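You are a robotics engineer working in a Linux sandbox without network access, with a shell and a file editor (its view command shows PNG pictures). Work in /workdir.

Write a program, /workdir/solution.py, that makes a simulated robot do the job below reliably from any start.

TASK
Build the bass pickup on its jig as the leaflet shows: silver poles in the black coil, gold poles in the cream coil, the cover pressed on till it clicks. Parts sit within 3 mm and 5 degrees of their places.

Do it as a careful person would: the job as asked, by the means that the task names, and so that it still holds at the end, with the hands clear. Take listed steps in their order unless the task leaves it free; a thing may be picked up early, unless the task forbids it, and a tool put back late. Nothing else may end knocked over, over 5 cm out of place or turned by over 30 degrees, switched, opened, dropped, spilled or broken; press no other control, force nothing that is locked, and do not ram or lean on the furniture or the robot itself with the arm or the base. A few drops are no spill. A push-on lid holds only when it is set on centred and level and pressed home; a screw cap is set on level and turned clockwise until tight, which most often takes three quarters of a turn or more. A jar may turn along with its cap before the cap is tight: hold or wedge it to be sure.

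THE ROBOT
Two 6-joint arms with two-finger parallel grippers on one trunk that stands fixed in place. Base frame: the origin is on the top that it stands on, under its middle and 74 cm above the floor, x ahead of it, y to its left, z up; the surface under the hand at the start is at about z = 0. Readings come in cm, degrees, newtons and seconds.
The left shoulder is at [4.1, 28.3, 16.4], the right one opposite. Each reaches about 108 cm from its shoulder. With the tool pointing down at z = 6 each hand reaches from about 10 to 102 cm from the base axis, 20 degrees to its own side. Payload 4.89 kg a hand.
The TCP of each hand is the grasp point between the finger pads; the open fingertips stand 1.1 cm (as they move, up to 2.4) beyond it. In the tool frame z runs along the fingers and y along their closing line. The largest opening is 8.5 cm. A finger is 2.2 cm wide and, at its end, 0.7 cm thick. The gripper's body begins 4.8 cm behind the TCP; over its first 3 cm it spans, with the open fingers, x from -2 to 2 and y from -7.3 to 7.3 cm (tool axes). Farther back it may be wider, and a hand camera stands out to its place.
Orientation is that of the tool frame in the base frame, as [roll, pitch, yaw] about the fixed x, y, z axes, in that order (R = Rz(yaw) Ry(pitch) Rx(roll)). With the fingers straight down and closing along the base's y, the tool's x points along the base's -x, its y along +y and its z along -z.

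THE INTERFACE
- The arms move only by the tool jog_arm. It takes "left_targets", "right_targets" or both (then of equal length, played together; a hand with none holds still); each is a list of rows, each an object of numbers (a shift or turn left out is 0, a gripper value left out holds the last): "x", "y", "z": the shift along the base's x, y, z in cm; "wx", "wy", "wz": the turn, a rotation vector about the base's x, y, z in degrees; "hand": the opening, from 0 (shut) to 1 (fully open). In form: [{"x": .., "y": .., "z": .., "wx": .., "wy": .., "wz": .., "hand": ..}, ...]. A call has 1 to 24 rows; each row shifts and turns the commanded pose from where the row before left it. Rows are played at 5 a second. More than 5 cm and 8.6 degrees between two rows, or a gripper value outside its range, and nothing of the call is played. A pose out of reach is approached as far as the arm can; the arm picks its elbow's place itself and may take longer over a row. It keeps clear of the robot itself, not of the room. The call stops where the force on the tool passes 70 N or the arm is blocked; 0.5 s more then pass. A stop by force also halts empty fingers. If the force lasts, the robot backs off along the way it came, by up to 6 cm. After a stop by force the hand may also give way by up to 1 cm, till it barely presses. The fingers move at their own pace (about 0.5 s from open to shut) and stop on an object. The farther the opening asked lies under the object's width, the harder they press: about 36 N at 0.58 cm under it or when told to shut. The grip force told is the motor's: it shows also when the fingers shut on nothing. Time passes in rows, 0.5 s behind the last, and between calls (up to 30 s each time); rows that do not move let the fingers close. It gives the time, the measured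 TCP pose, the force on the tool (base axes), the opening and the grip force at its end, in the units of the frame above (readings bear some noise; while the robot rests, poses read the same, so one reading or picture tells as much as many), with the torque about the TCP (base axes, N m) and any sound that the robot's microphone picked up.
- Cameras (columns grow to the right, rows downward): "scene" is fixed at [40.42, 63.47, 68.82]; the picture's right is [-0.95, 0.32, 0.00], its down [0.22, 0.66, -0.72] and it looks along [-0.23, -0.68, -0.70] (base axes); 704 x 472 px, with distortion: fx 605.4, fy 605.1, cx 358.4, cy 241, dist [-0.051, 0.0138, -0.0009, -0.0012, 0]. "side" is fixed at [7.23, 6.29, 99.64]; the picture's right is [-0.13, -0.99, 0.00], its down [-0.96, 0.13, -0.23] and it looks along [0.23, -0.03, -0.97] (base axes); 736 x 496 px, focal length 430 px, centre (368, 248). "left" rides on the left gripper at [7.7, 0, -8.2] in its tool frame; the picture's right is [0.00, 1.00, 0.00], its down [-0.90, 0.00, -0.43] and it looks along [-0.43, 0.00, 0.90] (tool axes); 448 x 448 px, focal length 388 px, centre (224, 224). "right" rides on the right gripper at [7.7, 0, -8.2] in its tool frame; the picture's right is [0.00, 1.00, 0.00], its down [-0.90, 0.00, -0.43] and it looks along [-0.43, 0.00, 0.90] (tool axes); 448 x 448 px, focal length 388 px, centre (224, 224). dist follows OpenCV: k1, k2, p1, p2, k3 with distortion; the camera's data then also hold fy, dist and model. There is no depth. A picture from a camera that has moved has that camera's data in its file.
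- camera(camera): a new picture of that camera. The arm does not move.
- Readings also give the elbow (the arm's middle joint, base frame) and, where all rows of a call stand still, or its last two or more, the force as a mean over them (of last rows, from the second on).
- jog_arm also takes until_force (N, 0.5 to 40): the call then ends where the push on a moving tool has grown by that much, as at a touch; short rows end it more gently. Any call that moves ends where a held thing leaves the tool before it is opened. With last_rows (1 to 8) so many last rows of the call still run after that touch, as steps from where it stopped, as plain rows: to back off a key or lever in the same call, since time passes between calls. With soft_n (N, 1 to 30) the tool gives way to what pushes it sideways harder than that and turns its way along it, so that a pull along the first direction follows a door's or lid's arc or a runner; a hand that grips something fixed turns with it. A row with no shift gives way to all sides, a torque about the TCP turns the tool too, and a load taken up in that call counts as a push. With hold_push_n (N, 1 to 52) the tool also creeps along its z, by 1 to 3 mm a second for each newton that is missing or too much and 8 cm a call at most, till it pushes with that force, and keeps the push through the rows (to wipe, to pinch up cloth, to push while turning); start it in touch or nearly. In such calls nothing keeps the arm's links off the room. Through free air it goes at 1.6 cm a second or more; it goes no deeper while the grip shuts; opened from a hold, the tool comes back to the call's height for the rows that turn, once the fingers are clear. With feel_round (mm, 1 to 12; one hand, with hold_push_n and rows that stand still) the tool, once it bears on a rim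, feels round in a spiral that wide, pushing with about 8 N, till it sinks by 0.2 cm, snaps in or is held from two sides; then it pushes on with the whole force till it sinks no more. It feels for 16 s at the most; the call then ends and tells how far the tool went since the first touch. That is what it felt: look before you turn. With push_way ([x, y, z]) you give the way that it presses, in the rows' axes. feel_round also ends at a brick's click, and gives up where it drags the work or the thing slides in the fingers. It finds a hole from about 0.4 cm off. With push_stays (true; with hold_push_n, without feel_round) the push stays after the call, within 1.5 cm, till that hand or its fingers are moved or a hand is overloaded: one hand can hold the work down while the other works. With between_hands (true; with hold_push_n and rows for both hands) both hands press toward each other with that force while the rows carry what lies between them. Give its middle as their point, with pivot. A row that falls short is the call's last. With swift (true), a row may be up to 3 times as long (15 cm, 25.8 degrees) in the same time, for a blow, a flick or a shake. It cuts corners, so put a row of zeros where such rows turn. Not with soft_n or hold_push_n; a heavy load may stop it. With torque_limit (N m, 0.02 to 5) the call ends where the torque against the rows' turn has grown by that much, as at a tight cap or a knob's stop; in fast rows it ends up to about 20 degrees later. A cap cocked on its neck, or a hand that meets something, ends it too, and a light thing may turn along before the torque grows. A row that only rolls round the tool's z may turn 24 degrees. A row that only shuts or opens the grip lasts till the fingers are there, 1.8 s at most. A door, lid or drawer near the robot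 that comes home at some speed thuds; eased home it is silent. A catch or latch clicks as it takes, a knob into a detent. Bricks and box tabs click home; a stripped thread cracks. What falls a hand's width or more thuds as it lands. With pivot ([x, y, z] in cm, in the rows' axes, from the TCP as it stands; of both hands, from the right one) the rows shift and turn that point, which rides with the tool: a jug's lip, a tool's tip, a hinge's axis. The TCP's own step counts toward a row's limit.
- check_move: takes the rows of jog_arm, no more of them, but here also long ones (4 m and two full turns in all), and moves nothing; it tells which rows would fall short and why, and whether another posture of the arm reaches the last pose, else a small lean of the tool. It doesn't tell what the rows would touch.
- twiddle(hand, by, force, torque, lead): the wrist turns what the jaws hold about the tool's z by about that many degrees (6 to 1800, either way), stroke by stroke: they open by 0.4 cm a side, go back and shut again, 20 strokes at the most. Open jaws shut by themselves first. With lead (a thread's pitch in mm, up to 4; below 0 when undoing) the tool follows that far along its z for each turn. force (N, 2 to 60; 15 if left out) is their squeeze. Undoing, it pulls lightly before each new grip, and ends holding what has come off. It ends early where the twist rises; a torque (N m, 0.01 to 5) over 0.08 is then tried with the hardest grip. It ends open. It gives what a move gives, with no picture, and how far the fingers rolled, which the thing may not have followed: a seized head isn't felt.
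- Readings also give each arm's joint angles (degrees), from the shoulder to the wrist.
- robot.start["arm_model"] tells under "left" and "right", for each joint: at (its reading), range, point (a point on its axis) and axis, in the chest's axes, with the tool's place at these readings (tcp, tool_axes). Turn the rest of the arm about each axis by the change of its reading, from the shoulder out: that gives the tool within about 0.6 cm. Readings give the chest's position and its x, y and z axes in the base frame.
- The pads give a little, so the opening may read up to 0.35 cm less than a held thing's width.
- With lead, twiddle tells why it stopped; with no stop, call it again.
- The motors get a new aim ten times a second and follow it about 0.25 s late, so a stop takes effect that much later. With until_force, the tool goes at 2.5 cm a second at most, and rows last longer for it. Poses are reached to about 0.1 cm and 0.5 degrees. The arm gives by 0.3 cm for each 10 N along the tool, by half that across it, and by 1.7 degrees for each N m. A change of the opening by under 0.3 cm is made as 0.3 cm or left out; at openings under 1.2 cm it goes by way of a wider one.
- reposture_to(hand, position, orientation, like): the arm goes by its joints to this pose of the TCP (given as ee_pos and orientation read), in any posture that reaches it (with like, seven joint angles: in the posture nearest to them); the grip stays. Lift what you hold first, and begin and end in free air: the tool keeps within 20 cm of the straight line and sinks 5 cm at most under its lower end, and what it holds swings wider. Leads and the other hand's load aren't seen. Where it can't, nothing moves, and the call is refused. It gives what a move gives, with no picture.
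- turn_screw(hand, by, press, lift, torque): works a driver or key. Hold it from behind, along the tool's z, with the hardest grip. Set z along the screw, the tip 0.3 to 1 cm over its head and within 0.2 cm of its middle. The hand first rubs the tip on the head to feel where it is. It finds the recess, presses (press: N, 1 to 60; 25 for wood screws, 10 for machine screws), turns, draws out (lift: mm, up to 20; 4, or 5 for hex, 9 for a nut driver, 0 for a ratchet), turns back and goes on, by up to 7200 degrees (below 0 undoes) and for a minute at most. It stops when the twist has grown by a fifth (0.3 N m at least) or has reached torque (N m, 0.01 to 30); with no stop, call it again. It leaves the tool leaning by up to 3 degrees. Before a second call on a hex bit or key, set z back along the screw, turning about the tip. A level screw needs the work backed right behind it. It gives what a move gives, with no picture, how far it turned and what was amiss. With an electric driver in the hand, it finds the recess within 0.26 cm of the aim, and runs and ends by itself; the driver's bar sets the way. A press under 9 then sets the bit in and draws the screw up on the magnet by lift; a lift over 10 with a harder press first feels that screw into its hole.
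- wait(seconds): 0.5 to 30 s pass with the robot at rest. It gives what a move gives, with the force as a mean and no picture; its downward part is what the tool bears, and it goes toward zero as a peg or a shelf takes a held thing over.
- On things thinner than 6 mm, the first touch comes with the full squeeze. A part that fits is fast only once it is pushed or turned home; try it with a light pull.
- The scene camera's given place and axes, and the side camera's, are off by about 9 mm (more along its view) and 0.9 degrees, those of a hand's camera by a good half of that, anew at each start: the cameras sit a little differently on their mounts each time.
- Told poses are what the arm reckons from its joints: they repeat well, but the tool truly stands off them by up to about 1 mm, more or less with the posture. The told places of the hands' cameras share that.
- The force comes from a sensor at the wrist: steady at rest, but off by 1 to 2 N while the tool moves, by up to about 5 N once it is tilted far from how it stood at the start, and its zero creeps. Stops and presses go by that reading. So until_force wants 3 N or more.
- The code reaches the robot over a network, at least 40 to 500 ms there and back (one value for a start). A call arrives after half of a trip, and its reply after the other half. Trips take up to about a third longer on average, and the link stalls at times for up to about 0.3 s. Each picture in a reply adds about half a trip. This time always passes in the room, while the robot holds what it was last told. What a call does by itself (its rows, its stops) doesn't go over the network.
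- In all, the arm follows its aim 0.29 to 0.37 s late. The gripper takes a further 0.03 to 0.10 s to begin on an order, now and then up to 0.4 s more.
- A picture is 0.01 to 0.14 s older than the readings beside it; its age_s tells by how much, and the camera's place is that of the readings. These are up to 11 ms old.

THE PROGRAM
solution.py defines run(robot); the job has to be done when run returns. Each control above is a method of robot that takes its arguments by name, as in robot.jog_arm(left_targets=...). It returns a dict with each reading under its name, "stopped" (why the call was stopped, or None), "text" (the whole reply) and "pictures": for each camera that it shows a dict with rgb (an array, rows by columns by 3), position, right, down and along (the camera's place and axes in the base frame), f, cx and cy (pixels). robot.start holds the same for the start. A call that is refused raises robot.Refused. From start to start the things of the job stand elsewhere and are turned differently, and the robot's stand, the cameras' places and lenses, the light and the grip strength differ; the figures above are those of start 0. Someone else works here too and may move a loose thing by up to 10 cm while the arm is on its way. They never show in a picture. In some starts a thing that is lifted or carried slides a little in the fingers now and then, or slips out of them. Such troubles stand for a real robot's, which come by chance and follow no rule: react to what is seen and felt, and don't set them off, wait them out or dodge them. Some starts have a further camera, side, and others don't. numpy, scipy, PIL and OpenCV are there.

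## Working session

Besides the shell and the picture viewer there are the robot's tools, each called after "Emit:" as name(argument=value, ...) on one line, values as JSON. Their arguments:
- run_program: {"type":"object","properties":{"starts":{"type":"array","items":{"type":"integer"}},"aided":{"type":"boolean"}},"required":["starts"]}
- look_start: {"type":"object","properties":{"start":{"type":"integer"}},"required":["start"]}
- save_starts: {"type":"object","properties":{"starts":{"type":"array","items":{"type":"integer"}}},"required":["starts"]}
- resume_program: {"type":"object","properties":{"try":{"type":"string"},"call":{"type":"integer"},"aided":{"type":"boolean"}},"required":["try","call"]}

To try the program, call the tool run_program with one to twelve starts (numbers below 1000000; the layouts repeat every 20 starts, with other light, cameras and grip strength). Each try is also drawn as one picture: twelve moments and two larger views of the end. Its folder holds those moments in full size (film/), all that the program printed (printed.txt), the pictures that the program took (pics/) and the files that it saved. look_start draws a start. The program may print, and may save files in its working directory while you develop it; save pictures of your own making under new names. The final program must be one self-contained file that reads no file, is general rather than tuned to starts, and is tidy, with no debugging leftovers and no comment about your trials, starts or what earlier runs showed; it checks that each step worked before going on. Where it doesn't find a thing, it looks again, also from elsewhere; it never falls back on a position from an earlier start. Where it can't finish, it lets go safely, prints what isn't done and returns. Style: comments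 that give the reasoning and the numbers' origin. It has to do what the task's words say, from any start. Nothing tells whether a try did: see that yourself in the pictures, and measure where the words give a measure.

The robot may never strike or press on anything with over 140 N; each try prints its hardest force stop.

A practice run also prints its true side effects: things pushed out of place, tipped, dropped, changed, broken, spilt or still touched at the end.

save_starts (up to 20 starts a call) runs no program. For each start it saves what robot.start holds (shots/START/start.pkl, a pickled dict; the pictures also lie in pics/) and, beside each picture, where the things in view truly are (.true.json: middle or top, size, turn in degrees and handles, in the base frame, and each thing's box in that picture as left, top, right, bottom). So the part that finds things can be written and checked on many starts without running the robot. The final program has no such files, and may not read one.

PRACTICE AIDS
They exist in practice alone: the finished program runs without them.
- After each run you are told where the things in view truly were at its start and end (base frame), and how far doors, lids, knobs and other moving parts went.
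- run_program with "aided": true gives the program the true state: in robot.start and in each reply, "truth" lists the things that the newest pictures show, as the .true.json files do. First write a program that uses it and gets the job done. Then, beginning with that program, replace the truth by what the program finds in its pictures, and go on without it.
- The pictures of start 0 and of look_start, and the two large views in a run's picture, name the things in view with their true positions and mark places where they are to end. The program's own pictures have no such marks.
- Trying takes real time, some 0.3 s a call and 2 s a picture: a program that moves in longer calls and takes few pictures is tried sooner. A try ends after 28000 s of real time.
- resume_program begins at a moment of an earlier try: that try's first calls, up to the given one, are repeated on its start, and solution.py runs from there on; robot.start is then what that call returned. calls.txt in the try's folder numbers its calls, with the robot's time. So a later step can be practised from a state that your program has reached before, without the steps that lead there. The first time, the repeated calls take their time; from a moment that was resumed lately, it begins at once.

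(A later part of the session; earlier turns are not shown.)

```bash
cd /workdir; for s in 0 11; do echo "=== $s"; grep -v -E "^#[0-9]+ (jig|base|error|held|gap|set |press)" runs/014_start$s/notes.txt | cut -c1-230; done
```

```text
=== 0
#19 askew plate 0.99 [33.9 19.   1.2] 12
#19 stock [('plate', [33.9, 19.0, 1.2], 12), ('cover', [7.5, -21.3, 0.0], 0), ('rack', [23.3, -14.5, 0.0], 0), ('cream coil', [37.0, -15.4, 0.0], 0), ('black coil', [8.7, 14.8, 0.0], 0), ('plate rest', [21.8, 19.5, 0.0], 0), ('gol
#19 ===== plate
#19 plan left plate [33.9 19.   1.2] tilt 12 cost -0.65 lean 12 1.2 True
#20 close plate plate 0.99 [-0.02 -0.01 -0.03 | -0.0 0.1 0.0] [1.3  1.09 0.45]
#21 close plate plate 0.95 [-0.01 0.02 -0.00 | 0.1 0.0 -0.1] [1.06 0.84 0.3 ]
#21 SETBACK the plate slipped out
#24 askew plate 0.97 [41.3 16.6  0.4] 9
#24 stock [('plate', [41.3, 16.6, 0.4], 9), ('magnet', [40.4, 20.6, 0.0], 0), ('gold pole', [34.7, 7.8, 0.0], 0), ('gold pole', [43.2, 9.5, 0.0], 0)]
#24 plan left plate [41.3 16.6  0.4] tilt 9 cost -0.67 lean 9 1.2 True
#25 close plate plate 1.0 [-0.01 -0.01 -0.02 | -0.0 0.1 -0.1] [0.95 0.72 0.22]
#26 close plate plate 0.93 [-0.01 0.02 0.03 | 0.3 0.1 -0.0] [0.91 0.68 0.21]
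#29 seated? plate plate 0.88 [0.03 0.09 0.1 ] [-0.07 0.00 -0.07 | -0.6 -0.0 -0.3]
#32 stock [('magnet', [40.4, 20.7, 0.0], 0), ('gold pole', [34.7, 7.8, 0.0], 0), ('gold pole', [43.2, 9.5, 0.0], 0)]
#32 ===== magnet
#32 plan left magnet [40.4 20.7  0. ] tilt 0 cost -0.67 lean 0 1.2 True
#33 close magnet magnet 1.0 [-0.02 0.03 -0.00 | 0.0 -0.0 0.4] [0.5  0.51 0.54]
#34 close magnet magnet 0.98 [-0.03 0.00 0.00 | 0.0 -0.0 -0.3] [0.35 0.35 0.37]
#37 seated? magnet magnet 0.93 [0.07 0.04 0.14] [-0.03 -0.01 -0.06 | -6.2 0.0 0.2]
#37 ===== black coil
#37 plan left black coil [ 8.7 14.8  0. ] tilt 0 cost -0.64 lean 0 1.2 True
#38 close black coil black coil 0.98 [-0.03 0.02 0.00 | -0.0 0.0 -0.0] [0.27 0.27 0.27]
#39 close black coil black coil 0.9 [0.06 -0.02 0.00 | 0.0 0.0 -0.0] [0.3  0.3  0.31]
#42 seated? black coil black coil 0.96 [0.02 0.01 0.1 ] [-0.01 -0.02 -0.05 | -1.8 0.2 0.0]
#42 ===== cream coil
#42 plan right cream coil [ 37.  -15.4   0. ] tilt 0 cost -0.65 lean 0 1.2 True
#43 close cream coil cream coil 0.98 [-0.00 0.00 0.00 | 0.0 0.0 -0.0] [1.51 1.42 1.15]
#44 close cream coil cream coil 0.91 [0.00 -0.02 0.00 | 0.0 0.0 0.0] [1.09 1.01 0.8 ]
#44 SETBACK the cream coil slipped out
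#47 stock [('cream coil', [33.8, -8.7, 0.0], 0), ('silver pole', [37.3, -2.2, 0.0], 0)]
#47 plan right cream coil [33.8 -8.7  0. ] tilt 0 cost -0.62 lean 0 1.2 True
#48 close cream coil cream coil 0.99 [0.01 -0.01 0.00 | 0.0 0.0 -0.0] [1.37 1.3  1.05]
#49 close cream coil cream coil 0.95 [-0.02 0.01 0.00 | 0.0 0.0 -0.0] [1.18 1.09 0.85]
#52 seated? cream coil cream coil 0.86 [0.07 0.03 0.11] [0.02 -0.04 -0.02 | -2.5 -0.7 0.4]
#52 ===== silver pole
#52 plan left silver pole [19.6  6.9  0. ] tilt 0 cost -0.56 lean 0 1.2 True
#53 close silver pole silver pole 1.0 [-0.04 -0.02 0.00 | 0.0 -0.0 0.0] [0.91 0.85 0.79]
#54 close silver pole silver pole 1.0 [0.02 -0.01 0.00 | 0.0 0.0 -0.0] [0.78 0.73 0.65]
#56 seated? silver pole silver pole 1.0 [0.   0.   0.04] [0.00 0.00 0.04 | -0.0 0.0 -0.0]
#56 ===== silver pole
#56 plan left silver pole [16.4  2.9  0. ] tilt 0 cost -0.61 lean 0 1.2 True
#57 close silver pole silver pole 0.93 [-0.02 -0.01 0.00 | 0.0 -0.0 0.0] [1.38 1.41 1.43]
#58 close silver pole silver pole 1.0 [-0.01 0.03 0.00 | 0.0 0.0 0.0] [1.09 1.08 1.07]
#58 DROP silver pole [18.1  2.7  9.9]
#58 SETBACK the silver pole was dropped on purpose
#61 lying? 0 0.8 [15.5  2.5  0.5] 3 0.39
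#61 stock [('fallen pole', [14.5, 2.0, 0.5], 90)]
#61 plan left fallen pole [14.5  2.   0.5] tilt 90 cost -0.55 lean 0 1.2 False
#62 close fallen pole None 0.57 [0.29 0.00 0.05 | 0.0 -3.4 -0.0] [0.14 0.19 0.11]
#62 SETBACK the fallen pole isn't where it was
#65 lying? 0 0.8 [15.5  2.5  0.5] 3 0.4
#65 stock [('fallen pole', [14.4, 2.2, 0.5], 90)]
#65 plan left fallen pole [14.4  2.2  0.5] tilt 90 cost -0.45 lean 10 1.2 False
#66 close fallen pole None 0.72 [0.29 0.00 0.02 | 0.0 3.7 -0.0] [0.12 0.19 0.12]
#67 close fallen pole silver pole 0.82 [-0.44 0.00 -0.04 | -0.0 1.7 -0.0] [0.17 0.21 0.13]
#67 taken 0.96 [ 0.9 -0.6  0.1] [-0.02 0.07 -0.02 | 0.0 -0.1 0.2]
#67 put down fallen pole 0 0.6244075806798715 [33.  -3.   3.9]
#70 lying? 0 0.99 [32.5 -5.   0.5] 3 1.08
#70 stock [('silver pole', [33.1, -3.0, 0.0], 0), ('gold pole', [34.7, 7.9, 0.0], 0), ('silver pole', [37.3, -2.2, 0.0], 0), ('fallen pole', [32.3, -6.0, 0.5], 90)]
#70 plan right fallen pole [32.3 -6.   0.5] tilt 90 cost -0.61 lean 0 1.2 False
#71 close fallen pole gold pole 0.85 [0.02 -0.00 0.02 | -0.0 0.3 -0.0] [1.31 1.01 0.28]
#72 close fallen pole gold pole 0.78 [0.05 -0.00 -0.01 | -0.0 -0.9 0.0] [1.21 0.88 0.15]
#72 taken 0.93 [2.1 1.1 2.6] [0.01 -0.03 0.00 | -0.0 -0.1 0.3]
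#72 put down fallen pole 0 0.3841878939676359 [33.   3.   3.9]
#75 stock [('silver pole', [33.1, -3.0, 0.0], 0), ('gold pole', [32.9, 2.9, 0.0], 0), ('gold pole', [34.6, 7.8, 0.0], 0), ('silver pole', [37.2, -2.3, 0.0], 0), ('gold pole', [43.1, 9.5, 0.0], 0)]
#75 plan right silver pole [ 15.5 -21.7   0. ] tilt 0 cost -0.58 lean 12 1.2 True
#76 close silver pole silver pole 0.78 [0.00 -0.02 0.00 | -0.0 0.0 -0.0] [1.02 1.03 1.02]
#77 close silver pole silver pole 0.87 [0.03 0.04 0.00 | -0.0 0.0 -0.0] [0.36 0.33 0.29]
#79 seated? silver pole silver pole 1.0 [0.   0.   0.11] [-0.00 0.00 -0.11 | -0.0 -0.0 -0.0]
#79 ===== silver pole
#79 plan right silver pole [33.1 -3.   0. ] tilt 0 cost -0.61 lean 0 1.2 True
#80 close silver pole silver pole 1.0 [0.01 0.06 -0.00 | 0.0 -0.0 -0.0] [0.95 0.93 0.89]
#81 close silver pole silver pole 0.97 [0.01 0.04 0.00 | -0.0 0.0 0.0] [0.82 0.77 0.71]
#81 DROP silver pole [28.3  0.4  9.9]
#81 SETBACK the silver pole was dropped on purpose
#84 lying? 0 0.89 [31.9 -2.3  0.5] 3 1.12
#84 stock [('gold pole', [34.6, 7.8, 0.0], 0), ('gold pole', [32.9, 3.0, 0.0], 0), ('silver pole', [37.2, -2.2, 0.0], 0), ('fallen pole', [31.1, -1.6, 0.5], 90)]
#84 plan right fallen pole [31.1 -1.6  0.5] tilt 90 cost -0.55 lean 0 1.2 False
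#85 close fallen pole silver pole 0.72 [0.08 0.00 0.03 | 0.0 -2.4 0.0] [0.22 0.29 0.2 ]
#86 close fallen pole silver pole 0.82 [-0.09 0.00 -0.06 | -0.0 1.8 -0.0] [0.19 0.27 0.16]
#86 taken 0.93 [1.  2.2 2.2] [-0.04 -0.02 -0.00 | 0.4 -0.2 0.4]
#86 put down fallen pole 0 0.46970923451527963 [39.   2.9  3.9]
#89 stock [('silver pole', [34.6, 7.8, 0.0], 0), ('silver pole', [32.9, 2.9, 0.0], 0), ('silver pole', [37.3, -2.3, 0.0], 0), ('silver pole', [38.9, 3.0, 0.0], 0), ('gold pole', [43.1, 9.5, 0.0], 0)]
#89 plan left silver pole [34.6  7.8  0. ] tilt 0 cost -0.64 lean 0 1.2 True
#90 close silver pole gold pole 1.0 [-0.01 0.02 0.00 | -0.0 -0.0 0.0] [1.11 0.8  0.15]
#90 plan left silver pole [32.9  2.9  0. ] tilt 0 cost -0.61 lean 0 1.2 True
#91 close silver pole gold pole 1.0 [-0.00 0.04 -0.00 | 0.0 0.0 0.0] [1.24 0.92 0.19]
#91 plan right silver pole [37.3 -2.3  0. ] tilt 0 cost -0.61 lean 0 1.2 True
#92 close silver pole silver pole 0.93 [-0.05 0.03 0.00 | 0.0 -0.0 0.0] [0.93 0.89 0.85]
#93 close silver pole silver pole 0.97 [0.07 0.05 0.00 | -0.0 0.0 0.0] [0.84 0.8  0.73]
#95 seated? silver pole silver pole 0.75 [0.   0.   0.07] [0.00 0.00 -0.07 | -0.0 -0.0 -0.0]
#95 ===== silver pole
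#95 plan left silver pole [38.9  3.   0. ] tilt 0 cost -0.61 lean 0 1.2 True
#96 close silver pole silver pole 0.93 [-0.03 0.01 0.00 | -0.0 0.0 -0.0] [1.1  1.07 1.04]
#97 close silver pole silver pole 0.94 [0.05 0.01 0.00 | -0.0 0.0 -0.0] [0.98 0.95 0.89]
#99 seated? silver pole silver pole 1.0 [0.   0.   0.01] [0.00 -0.00 0.01 | 0.0 0.0 0.0]
#99 ===== gold pole
#99 plan right gold pole [ 40.8 -24.    0. ] tilt 0 cost -0.74 lean 0 1.2 True
#100 close gold pole gold pole 0.93 [0.02 -0.03 -0.00 | 0.0 -0.0 -0.0] [1.07 0.76 0.13]
#101 close gold pole gold pole 0.97 [0.04 -0.02 0.00 | 0.0 0.0 -0.0] [0.83 0.56 0.08]
#103 seated? gold pole gold pole 0.92 [0.01 0.   0.  ] [-0.00 -0.01 -0.00 | 0.0 -0.0 0.0]
#103 ===== gold pole
#103 plan left gold pole [34.6  7.8  0. ] tilt 0 cost -0.65 lean 0 1.2 True
#104 close gold pole gold pole 1.0 [0.01 0.02 0.00 | 0.0 0.0 0.0] [1.05 0.75 0.13]
#105 close gold pole gold pole 1.0 [0.02 -0.01 0.00 | 0.0 0.0 -0.0] [1.22 0.89 0.17]
#107 seated? gold pole None 1.0 [0.   0.   0.05] [-0.00 -0.00 0.05 | 0.0 -0.0 -0.0]
#107 bear -0.05 [-1.9  2.1  8.2]
#107 ===== gold pole
#107 plan left gold pole [32.9  2.9 -0. ] tilt 0 cost -0.61 lean 0 1.2 True
#108 close gold pole gold pole 1.0 [-0.02 -0.01 0.00 | -0.0 0.0 0.0] [1.11 0.81 0.16]
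#109 close gold pole gold pole 0.97 [0.01 0.02 0.00 | 0.0 0.0 -0.0] [1.15 0.82 0.15]
#111 seated? gold pole None 1.0 [0.01 0.   0.02] [-0.00 -0.01 -0.02 | 0.0 0.0 0.0]
#111 bear -0.04 [-2.9  0.8  8.4]
#111 ===== gold pole
#111 plan left gold pole [43.1  9.5  0. ] tilt 0 cost -0.65 lean 0 1.2 True
#112 close gold pole gold pole 1.0 [-0.01 -0.01 0.00 | -0.0 -0.0 0.0] [1.03 0.75 0.14]
#113 close gold pole gold pole 0.97 [0.01 0.01 0.00 | -0.0 0.0 -0.0] [1.17 0.84 0.16]
#115 seated? gold pole None 1.0 [0.01 0.   0.01] [-0.00 -0.01 -0.01 | 0.0 -0.0 0.0]
#115 bear -0.04 [-2.3  0.7  7.7]
#115 ===== cover
#115 plan left cover [  7.5 -21.3   0. ] tilt 0 cost -0.44 lean 0 1.2 True
#116 close cover cover 0.96 [0.06 0.05 0.00 | 0.0 0.0 0.2] [1.18 0.19 0.2 ]
#117 close cover cover 0.82 [-0.01 0.01 0.00 | -0.0 0.0 0.0] [1.02 0.18 0.17]
#120 seated? cover cover 0.91 [0.06 0.04 0.15] [0.02 0.05 0.07 | 1.3 0.2 0.1]
=== 11
#19 askew plate 0.98 [28.9 21.4  0.1] 0
#19 stock [('plate', [28.9, 21.4, 0.1], 0), ('cover', [15.7, -7.7, 0.0], 0), ('rack', [28.3, -19.5, 0.0], 0), ('cream coil', [42.0, -13.1, 0.0], 0), ('black coil', [43.1, 25.4, 0.0], 0), ('magnet', [32.1, 13.4, 1.0], 0), ('plate r
#19 ===== plate
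#19 plan left plate [28.9 21.4  0.1] tilt 0 cost -0.71 lean 0 1.2 True
#20 close plate plate 0.99 [-0.01 -0.01 0.01 | -0.2 0.0 -0.0] [1.01 0.8  0.27]
#21 close plate plate 0.96 [-0.00 -0.01 -0.00 | -0.0 -0.1 -0.0] [0.96 0.73 0.23]
#24 seated? plate plate 0.9 [0.03 0.   0.04] [0.00 0.03 0.01 | 0.3 0.1 -0.1]
#27 stock [('magnet', [32.2, 13.4, 1.0], 0)]
#27 ===== magnet
#27 plan left magnet [32.2 13.4  1. ] tilt 0 cost -0.26 lean 0 1.2 True
#28 close magnet magnet 0.94 [-0.03 0.04 -0.00 | 0.0 -0.0 -0.2] [0.54 0.55 0.55]
#29 close magnet magnet 0.91 [-0.03 0.02 -0.00 | -0.0 0.0 -0.1] [0.45 0.45 0.45]
#32 seated? magnet magnet 0.96 [0.07 0.05 0.09] [-0.05 -0.06 -0.04 | -3.6 0.3 0.1]
#32 ===== black coil
#32 plan left black coil [43.1 25.4  0. ] tilt 0 cost -0.39 lean 0 1.2 True
#33 close black coil black coil 0.96 [-0.03 0.01 0.00 | 0.0 0.0 0.1] [0.21 0.21 0.2 ]
#34 close black coil black coil 0.85 [-0.03 0.00 0.00 | 0.0 0.0 0.0] [0.24 0.23 0.22]
#37 seated? black coil black coil 0.92 [0.06 0.05 0.05] [-0.04 -0.04 -0.01 | -1.4 0.1 -0.4]
#37 ===== cream coil
#37 plan right cream coil [ 42.  -13.1   0. ] tilt 0 cost -0.66 lean 0 1.2 True
#38 close cream coil cream coil 0.92 [0.01 0.01 0.00 | -0.0 0.0 -0.2] [1.59 1.5  1.23]
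#39 close cream coil cream coil 0.9 [-0.02 -0.01 0.00 | -0.0 0.0 -0.0] [1.42 1.32 1.05]
#42 seated? cream coil cream coil 0.82 [0.07 0.03 0.08] [-0.02 -0.05 -0.02 | -1.9 -0.4 0.2]
#42 ===== silver pole
#42 plan right silver pole [42.9 -2.4  0. ] tilt 0 cost -0.61 lean 0 1.2 True
#43 close silver pole silver pole 0.87 [0.03 -0.01 0.00 | 0.0 0.0 -0.0] [0.88 0.86 0.82]
#44 close silver pole silver pole 1.0 [0.03 0.02 0.00 | 0.0 0.0 -0.0] [0.84 0.8  0.73]
#46 seated? silver pole silver pole 0.79 [0.   0.   0.01] [-0.00 0.00 0.01 | -0.0 -0.0 -0.0]
#46 ===== silver pole
#46 plan right silver pole [41.4 -5.3  0. ] tilt 0 cost -0.63 lean 0 1.2 True
#47 close silver pole silver pole 0.8 [-0.01 -0.02 0.00 | 0.0 -0.0 -0.0] [0.89 0.86 0.81]
#48 close silver pole silver pole 1.0 [0.05 0.01 0.00 | -0.0 0.0 0.0] [0.85 0.8  0.74]
#50 seated? silver pole silver pole 0.75 [0.   0.   0.01] [-0.00 0.00 0.01 | -0.0 -0.0 -0.0]
#50 ===== silver pole
#50 plan right silver pole [38.6 -1.6  0. ] tilt 0 cost -0.61 lean 0 1.2 True
#51 close silver pole silver pole 0.8 [0.04 0.03 0.00 | 0.0 0.0 -0.0] [0.83 0.8  0.74]
#52 close silver pole silver pole 1.0 [-0.00 0.05 0.00 | -0.0 0.0 0.0] [0.74 0.7  0.64]
#54 seated? silver pole silver pole 0.75 [0.   0.   0.01] [-0.00 -0.00 0.01 | 0.0 -0.0 0.0]
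#54 ===== silver pole
#54 plan right silver pole [ 18.8 -17.1   0. ] tilt 0 cost -0.70 lean 0 1.2 True
#55 close silver pole silver pole 0.83 [-0.01 0.01 0.00 | -0.0 0.0 -0.0] [0.85 0.85 0.81]
#56 close silver pole silver pole 1.0 [0.06 0.00 0.00 | 0.0 0.0 0.0] [0.6  0.56 0.5 ]
#58 seated? silver pole silver pole 0.79 [0.   0.   0.01] [-0.00 0.00 -0.01 | -0.0 -0.0 0.0]
#58 ===== gold pole
#58 plan right gold pole [ 22.2 -21.5   0. ] tilt 0 cost -0.72 lean 0 1.2 True
#59 close gold pole gold pole 1.0 [-0.00 -0.01 0.00 | 0.0 -0.0 -0.0] [0.88 0.59 0.08]
#60 close gold pole gold pole 0.93 [0.02 0.01 0.00 | -0.0 0.0 -0.0] [0.78 0.51 0.07]
#62 seated? gold pole gold pole 0.96 [0.   0.   0.01] [0.00 0.00 -0.01 | -0.0 0.0 -0.0]
#62 ===== gold pole
#62 plan right gold pole [ 43.  -19.6   0. ] tilt 0 cost -0.72 lean 0 1.2 True
#63 close gold pole gold pole 1.0 [-0.00 -0.02 0.00 | 0.0 -0.0 0.0] [1.04 0.72 0.13]
#64 close gold pole gold pole 1.0 [0.01 0.02 0.00 | -0.0 -0.0 0.0] [1.02 0.71 0.12]
#64 DROP gold pole [ 41.7 -18.   10. ]
#64 SETBACK the gold pole was dropped on purpose
#67 stock []
#67 plan left gold pole [10.   8.4  0. ] tilt 0 cost -0.65 lean 0 1.2 True
#68 close gold pole gold pole 1.0 [-0.02 -0.05 0.00 | 0.0 0.0 -0.0] [1.66 1.46 0.59]
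#69 close gold pole gold pole 1.0 [0.05 -0.05 0.00 | 0.0 0.0 -0.0] [1.26 0.96 0.23]
#71 seated? gold pole silver pole 1.0 [0.   0.   0.01] [0.00 -0.00 -0.01 | 0.0 0.0 0.0]
#71 ===== gold pole
#71 plan right gold pole [ 27.9 -31.    0. ] tilt 0 cost -0.78 lean 0 1.2 True
#72 close gold pole gold pole 1.0 [-0.02 0.01 -0.00 | 0.0 -0.0 -0.0] [1.08 0.76 0.13]
#73 close gold pole gold pole 1.0 [0.01 -0.01 -0.00 | 0.0 0.0 -0.0] [0.87 0.58 0.09]
#73 DROP gold pole [ 29.7 -13.6   9.8]
#73 SETBACK the gold pole was dropped on purpose
#76 stock [('gold pole', [42.5, -17.3, 0.0], 0)]
#76 plan right gold pole [ 42.5 -17.3   0. ] tilt 0 cost -0.70 lean 0 1.2 True
#77 close gold pole gold pole 0.6 [-0.33 -0.07 -0.00 | 0.0 -0.0 -0.0] [1.37 1.09 0.37]
#77 SETBACK the gold pole isn't where it was
#80 lying? 0 0.62 [ 43.1 -17.8   0.5] 3 0.89
#80 lying? 4.6 0.46 [31.3 -6.3  5.1] 2 1.27
#80 lying? 2.7 0.6 [31.9 -6.9  3.2] 3 0.38
#80 lying? 2.4 0.57 [31.6 -8.5  2.9] 3 0.8
#80 lying? 1.3 0.51 [ 30.7 -25.1   1.8] 3 0.69
#80 lying? 1.3 0.32 [ 30.6 -16.1   1.8] 3 0.72
#80 lying? 1.3 0.61 [ 29.3 -15.8   1.8] 3 0.46
#80 lying? 1.3 0.43 [ 31.2 -21.1   1.8] 3 0.71
#80 lying? 1.3 0.4 [ 28.7 -14.1   1.8] 3 0.74
#80 lying? 1.3 0.42 [ 29.8 -14.1   1.8] 3 0.83
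#80 lying? 1.3 0.43 [ 31.2 -18.    1.8] 3 0.62
#80 lying? 1.0 0.66 [32.4 -5.7  1.5] 3 0.17
#80 lying? 1.0 0.69 [32.7 -8.8  1.5] 3 0.53
#80 stock []
#80 plan left silver pole [44.5 26.6  0. ] tilt 0 cost -0.76 lean 0 1.2 True
#81 close silver pole None 0.28 [-0.01 0.07 0.00 | -0.0 -0.0 -0.0] [1.11 0.97 0.68]
#81 SETBACK the silver pole isn't where it was
#84 lying? 0 0.61 [35.6 36.4  0.5] 3 0.38
#84 lying? 0 0.55 [30.4 35.4  0.5] 3 0.58
#84 lying? 0 0.57 [39.5 36.8  0.5] 3 0.29
#84 lying? 1.0 0.46 [32.5 14.3  1.5] 3 0.15
#84 stock []
#94 lying? 0 0.72 [ 43.1 -17.8   0.5] 2 0.77
#94 stock [('cover', [15.7, -7.7, 0.0], 0), ('fallen pole', [43.1, -16.7, 0.5], 90)]
#94 plan right fallen pole [ 43.1 -16.7   0.5] tilt 90 cost -0.66 lean 0 1.2 False
#95 close fallen pole gold pole 0.79 [-0.29 -0.00 -0.04 | 0.0 -0.5 0.0] [0.33 0.28 0.02]
#96 close fallen pole gold pole 0.88 [-0.03 -0.00 -0.05 | -0.0 0.8 0.0] [0.39 0.33 0.01]
#96 taken 0.93 [ 2.5  1.1 -0.9] [0.02 -0.01 0.01 | -0.1 -0.0 0.3]
#96 put down fallen pole 0 0.22021935091624503 [36.  9.  4.]
#99 lying? 0 0.54 [22.5 11.2  0.5] 3 0.11
#99 lying? 4.6 0.63 [28.8 -2.   5.1] 3 0.35
#99 lying? 4.6 0.51 [28.9  2.1  5.1] 3 0.42
#99 lying? 4.6 0.51 [28.8 -0.   5.1] 3 0.44
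#99 lying? 4.6 0.48 [31.1 -1.8  5.1] 3 0.97
#99 lying? 4.6 0.42 [31.1  0.   5.1] 3 0.95
#99 lying? 4.6 0.42 [31.2  2.1  5.1] 3 0.97
#99 lying? 4.6 0.44 [31.1 -1.   5.1] 3 0.89
#99 lying? 4.6 0.45 [31.1  0.8  5.1] 3 0.88
#99 lying? 4.6 0.4 [27.9 -1.6  5.1] 3 0.11
#99 lying? 2.7 0.45 [28.2  2.7  3.2] 3 0.47
#99 lying? 2.7 0.53 [31.6  2.8  3.2] 3 0.52
#99 lying? 2.7 0.41 [32.3  1.9  3.2] 3 0.44
#99 lying? 2.7 0.34 [27.1  2.1  3.2] 3 0.33
#99 lying? 2.7 0.44 [30.8  3.1  3.2] 3 0.33
#99 lying? 2.7 0.43 [32.5  2.7  3.2] 3 0.53
#99 lying? 2.4 0.54 [28.1  3.4  2.9] 3 0.39
#99 lying? 1.0 0.62 [32.4 11.4  1.5] 3 0.8
#99 lying? 1.0 0.75 [32.5 15.6  1.5] 3 0.39
#99 lying? 1.0 0.62 [32.  15.6  1.5] 3 0.78
#99 lying? 1.0 0.64 [32.  11.3  1.5] 3 0.75
#99 lying? 1.0 0.68 [33.2  3.3  1.5] 3 0.02
#99 lying? 1.0 0.46 [32.4 13.2  1.5] 3 0.14
#99 lying? 1.0 0.71 [27.2  1.6  1.5] 3 0.36
#99 lying? 1.0 0.61 [32.3  4.2  1.5] 3 0.53
#99 lying? 1.0 0.44 [26.6  3.2  1.5] 3 0.17
#99 lying? 1.0 0.67 [27.1 -3.5  1.5] 3 0.58
#99 lying? 1.0 0.46 [32.6  5.3  1.5] 3 0.51
#99 lying? 1.0 0.64 [30.1  5.3  1.5] 3 0.1
#99 stock [('gold pole', [36.0, 8.9, 0.0], 0)]
#99 plan left gold pole [36.   8.9  0. ] tilt 0 cost -0.65 lean 0 1.2 True
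#100 close gold pole gold pole 1.0 [0.01 -0.02 0.00 | 0.0 0.0 -0.0] [1.15 0.83 0.16]
#101 close gold pole gold pole 0.94 [0.05 -0.03 0.00 | 0.0 0.0 -0.0] [1.02 0.71 0.12]
#103 seated? gold pole silver pole 1.0 [0.01 0.   0.01] [-0.00 -0.01 -0.01 | 0.0 -0.0 -0.0]
#103 ===== gold pole
#113 lying? 0 0.59 [  9.8 -34.7   0.5] 2 0.32
#113 lying? 0 0.52 [ 6.3 -3.   0.5] 4 0.27
#113 lying? 0 0.38 [-5.9  2.8  0.5] 2 0.11
#113 lying? 0 0.79 [-5.5 25.3  0.5] 1 0.43
#113 stock [('cover', [15.7, -7.7, 0.0], 0), ('fallen pole', [-6.6, 25.2, 0.5], 90)]
#113 plan left fallen pole [-6.6 25.2  0.5] tilt 90 cost 0.95 lean 20 1.2 False
#114 close fallen pole None 0.29 [0.29 0.00 -0.18 | -0.0 5.1 0.0] [1.19 1.07 0.81]
#114 SETBACK the fallen pole isn't where it was
#116 stock []
#124 stock [('cover', [15.7, -7.7, 0.0], 0), ('silver pole', [-5.3, 3.1, 0.0], 0)]
#124 no plan silver pole [-5.3  3.1  0. ] [0, 0]
#124 no plan silver pole [-5.3  3.1  0. ] [0, 0]
#124 no plan silver pole [-5.3  3.1  0. ] [0, 0]
#134 stock [('cover', [15.7, -7.7, 0.0], 0)]
#144 stock [('cover', [15.7, -7.7, 0.0], 0)]
```

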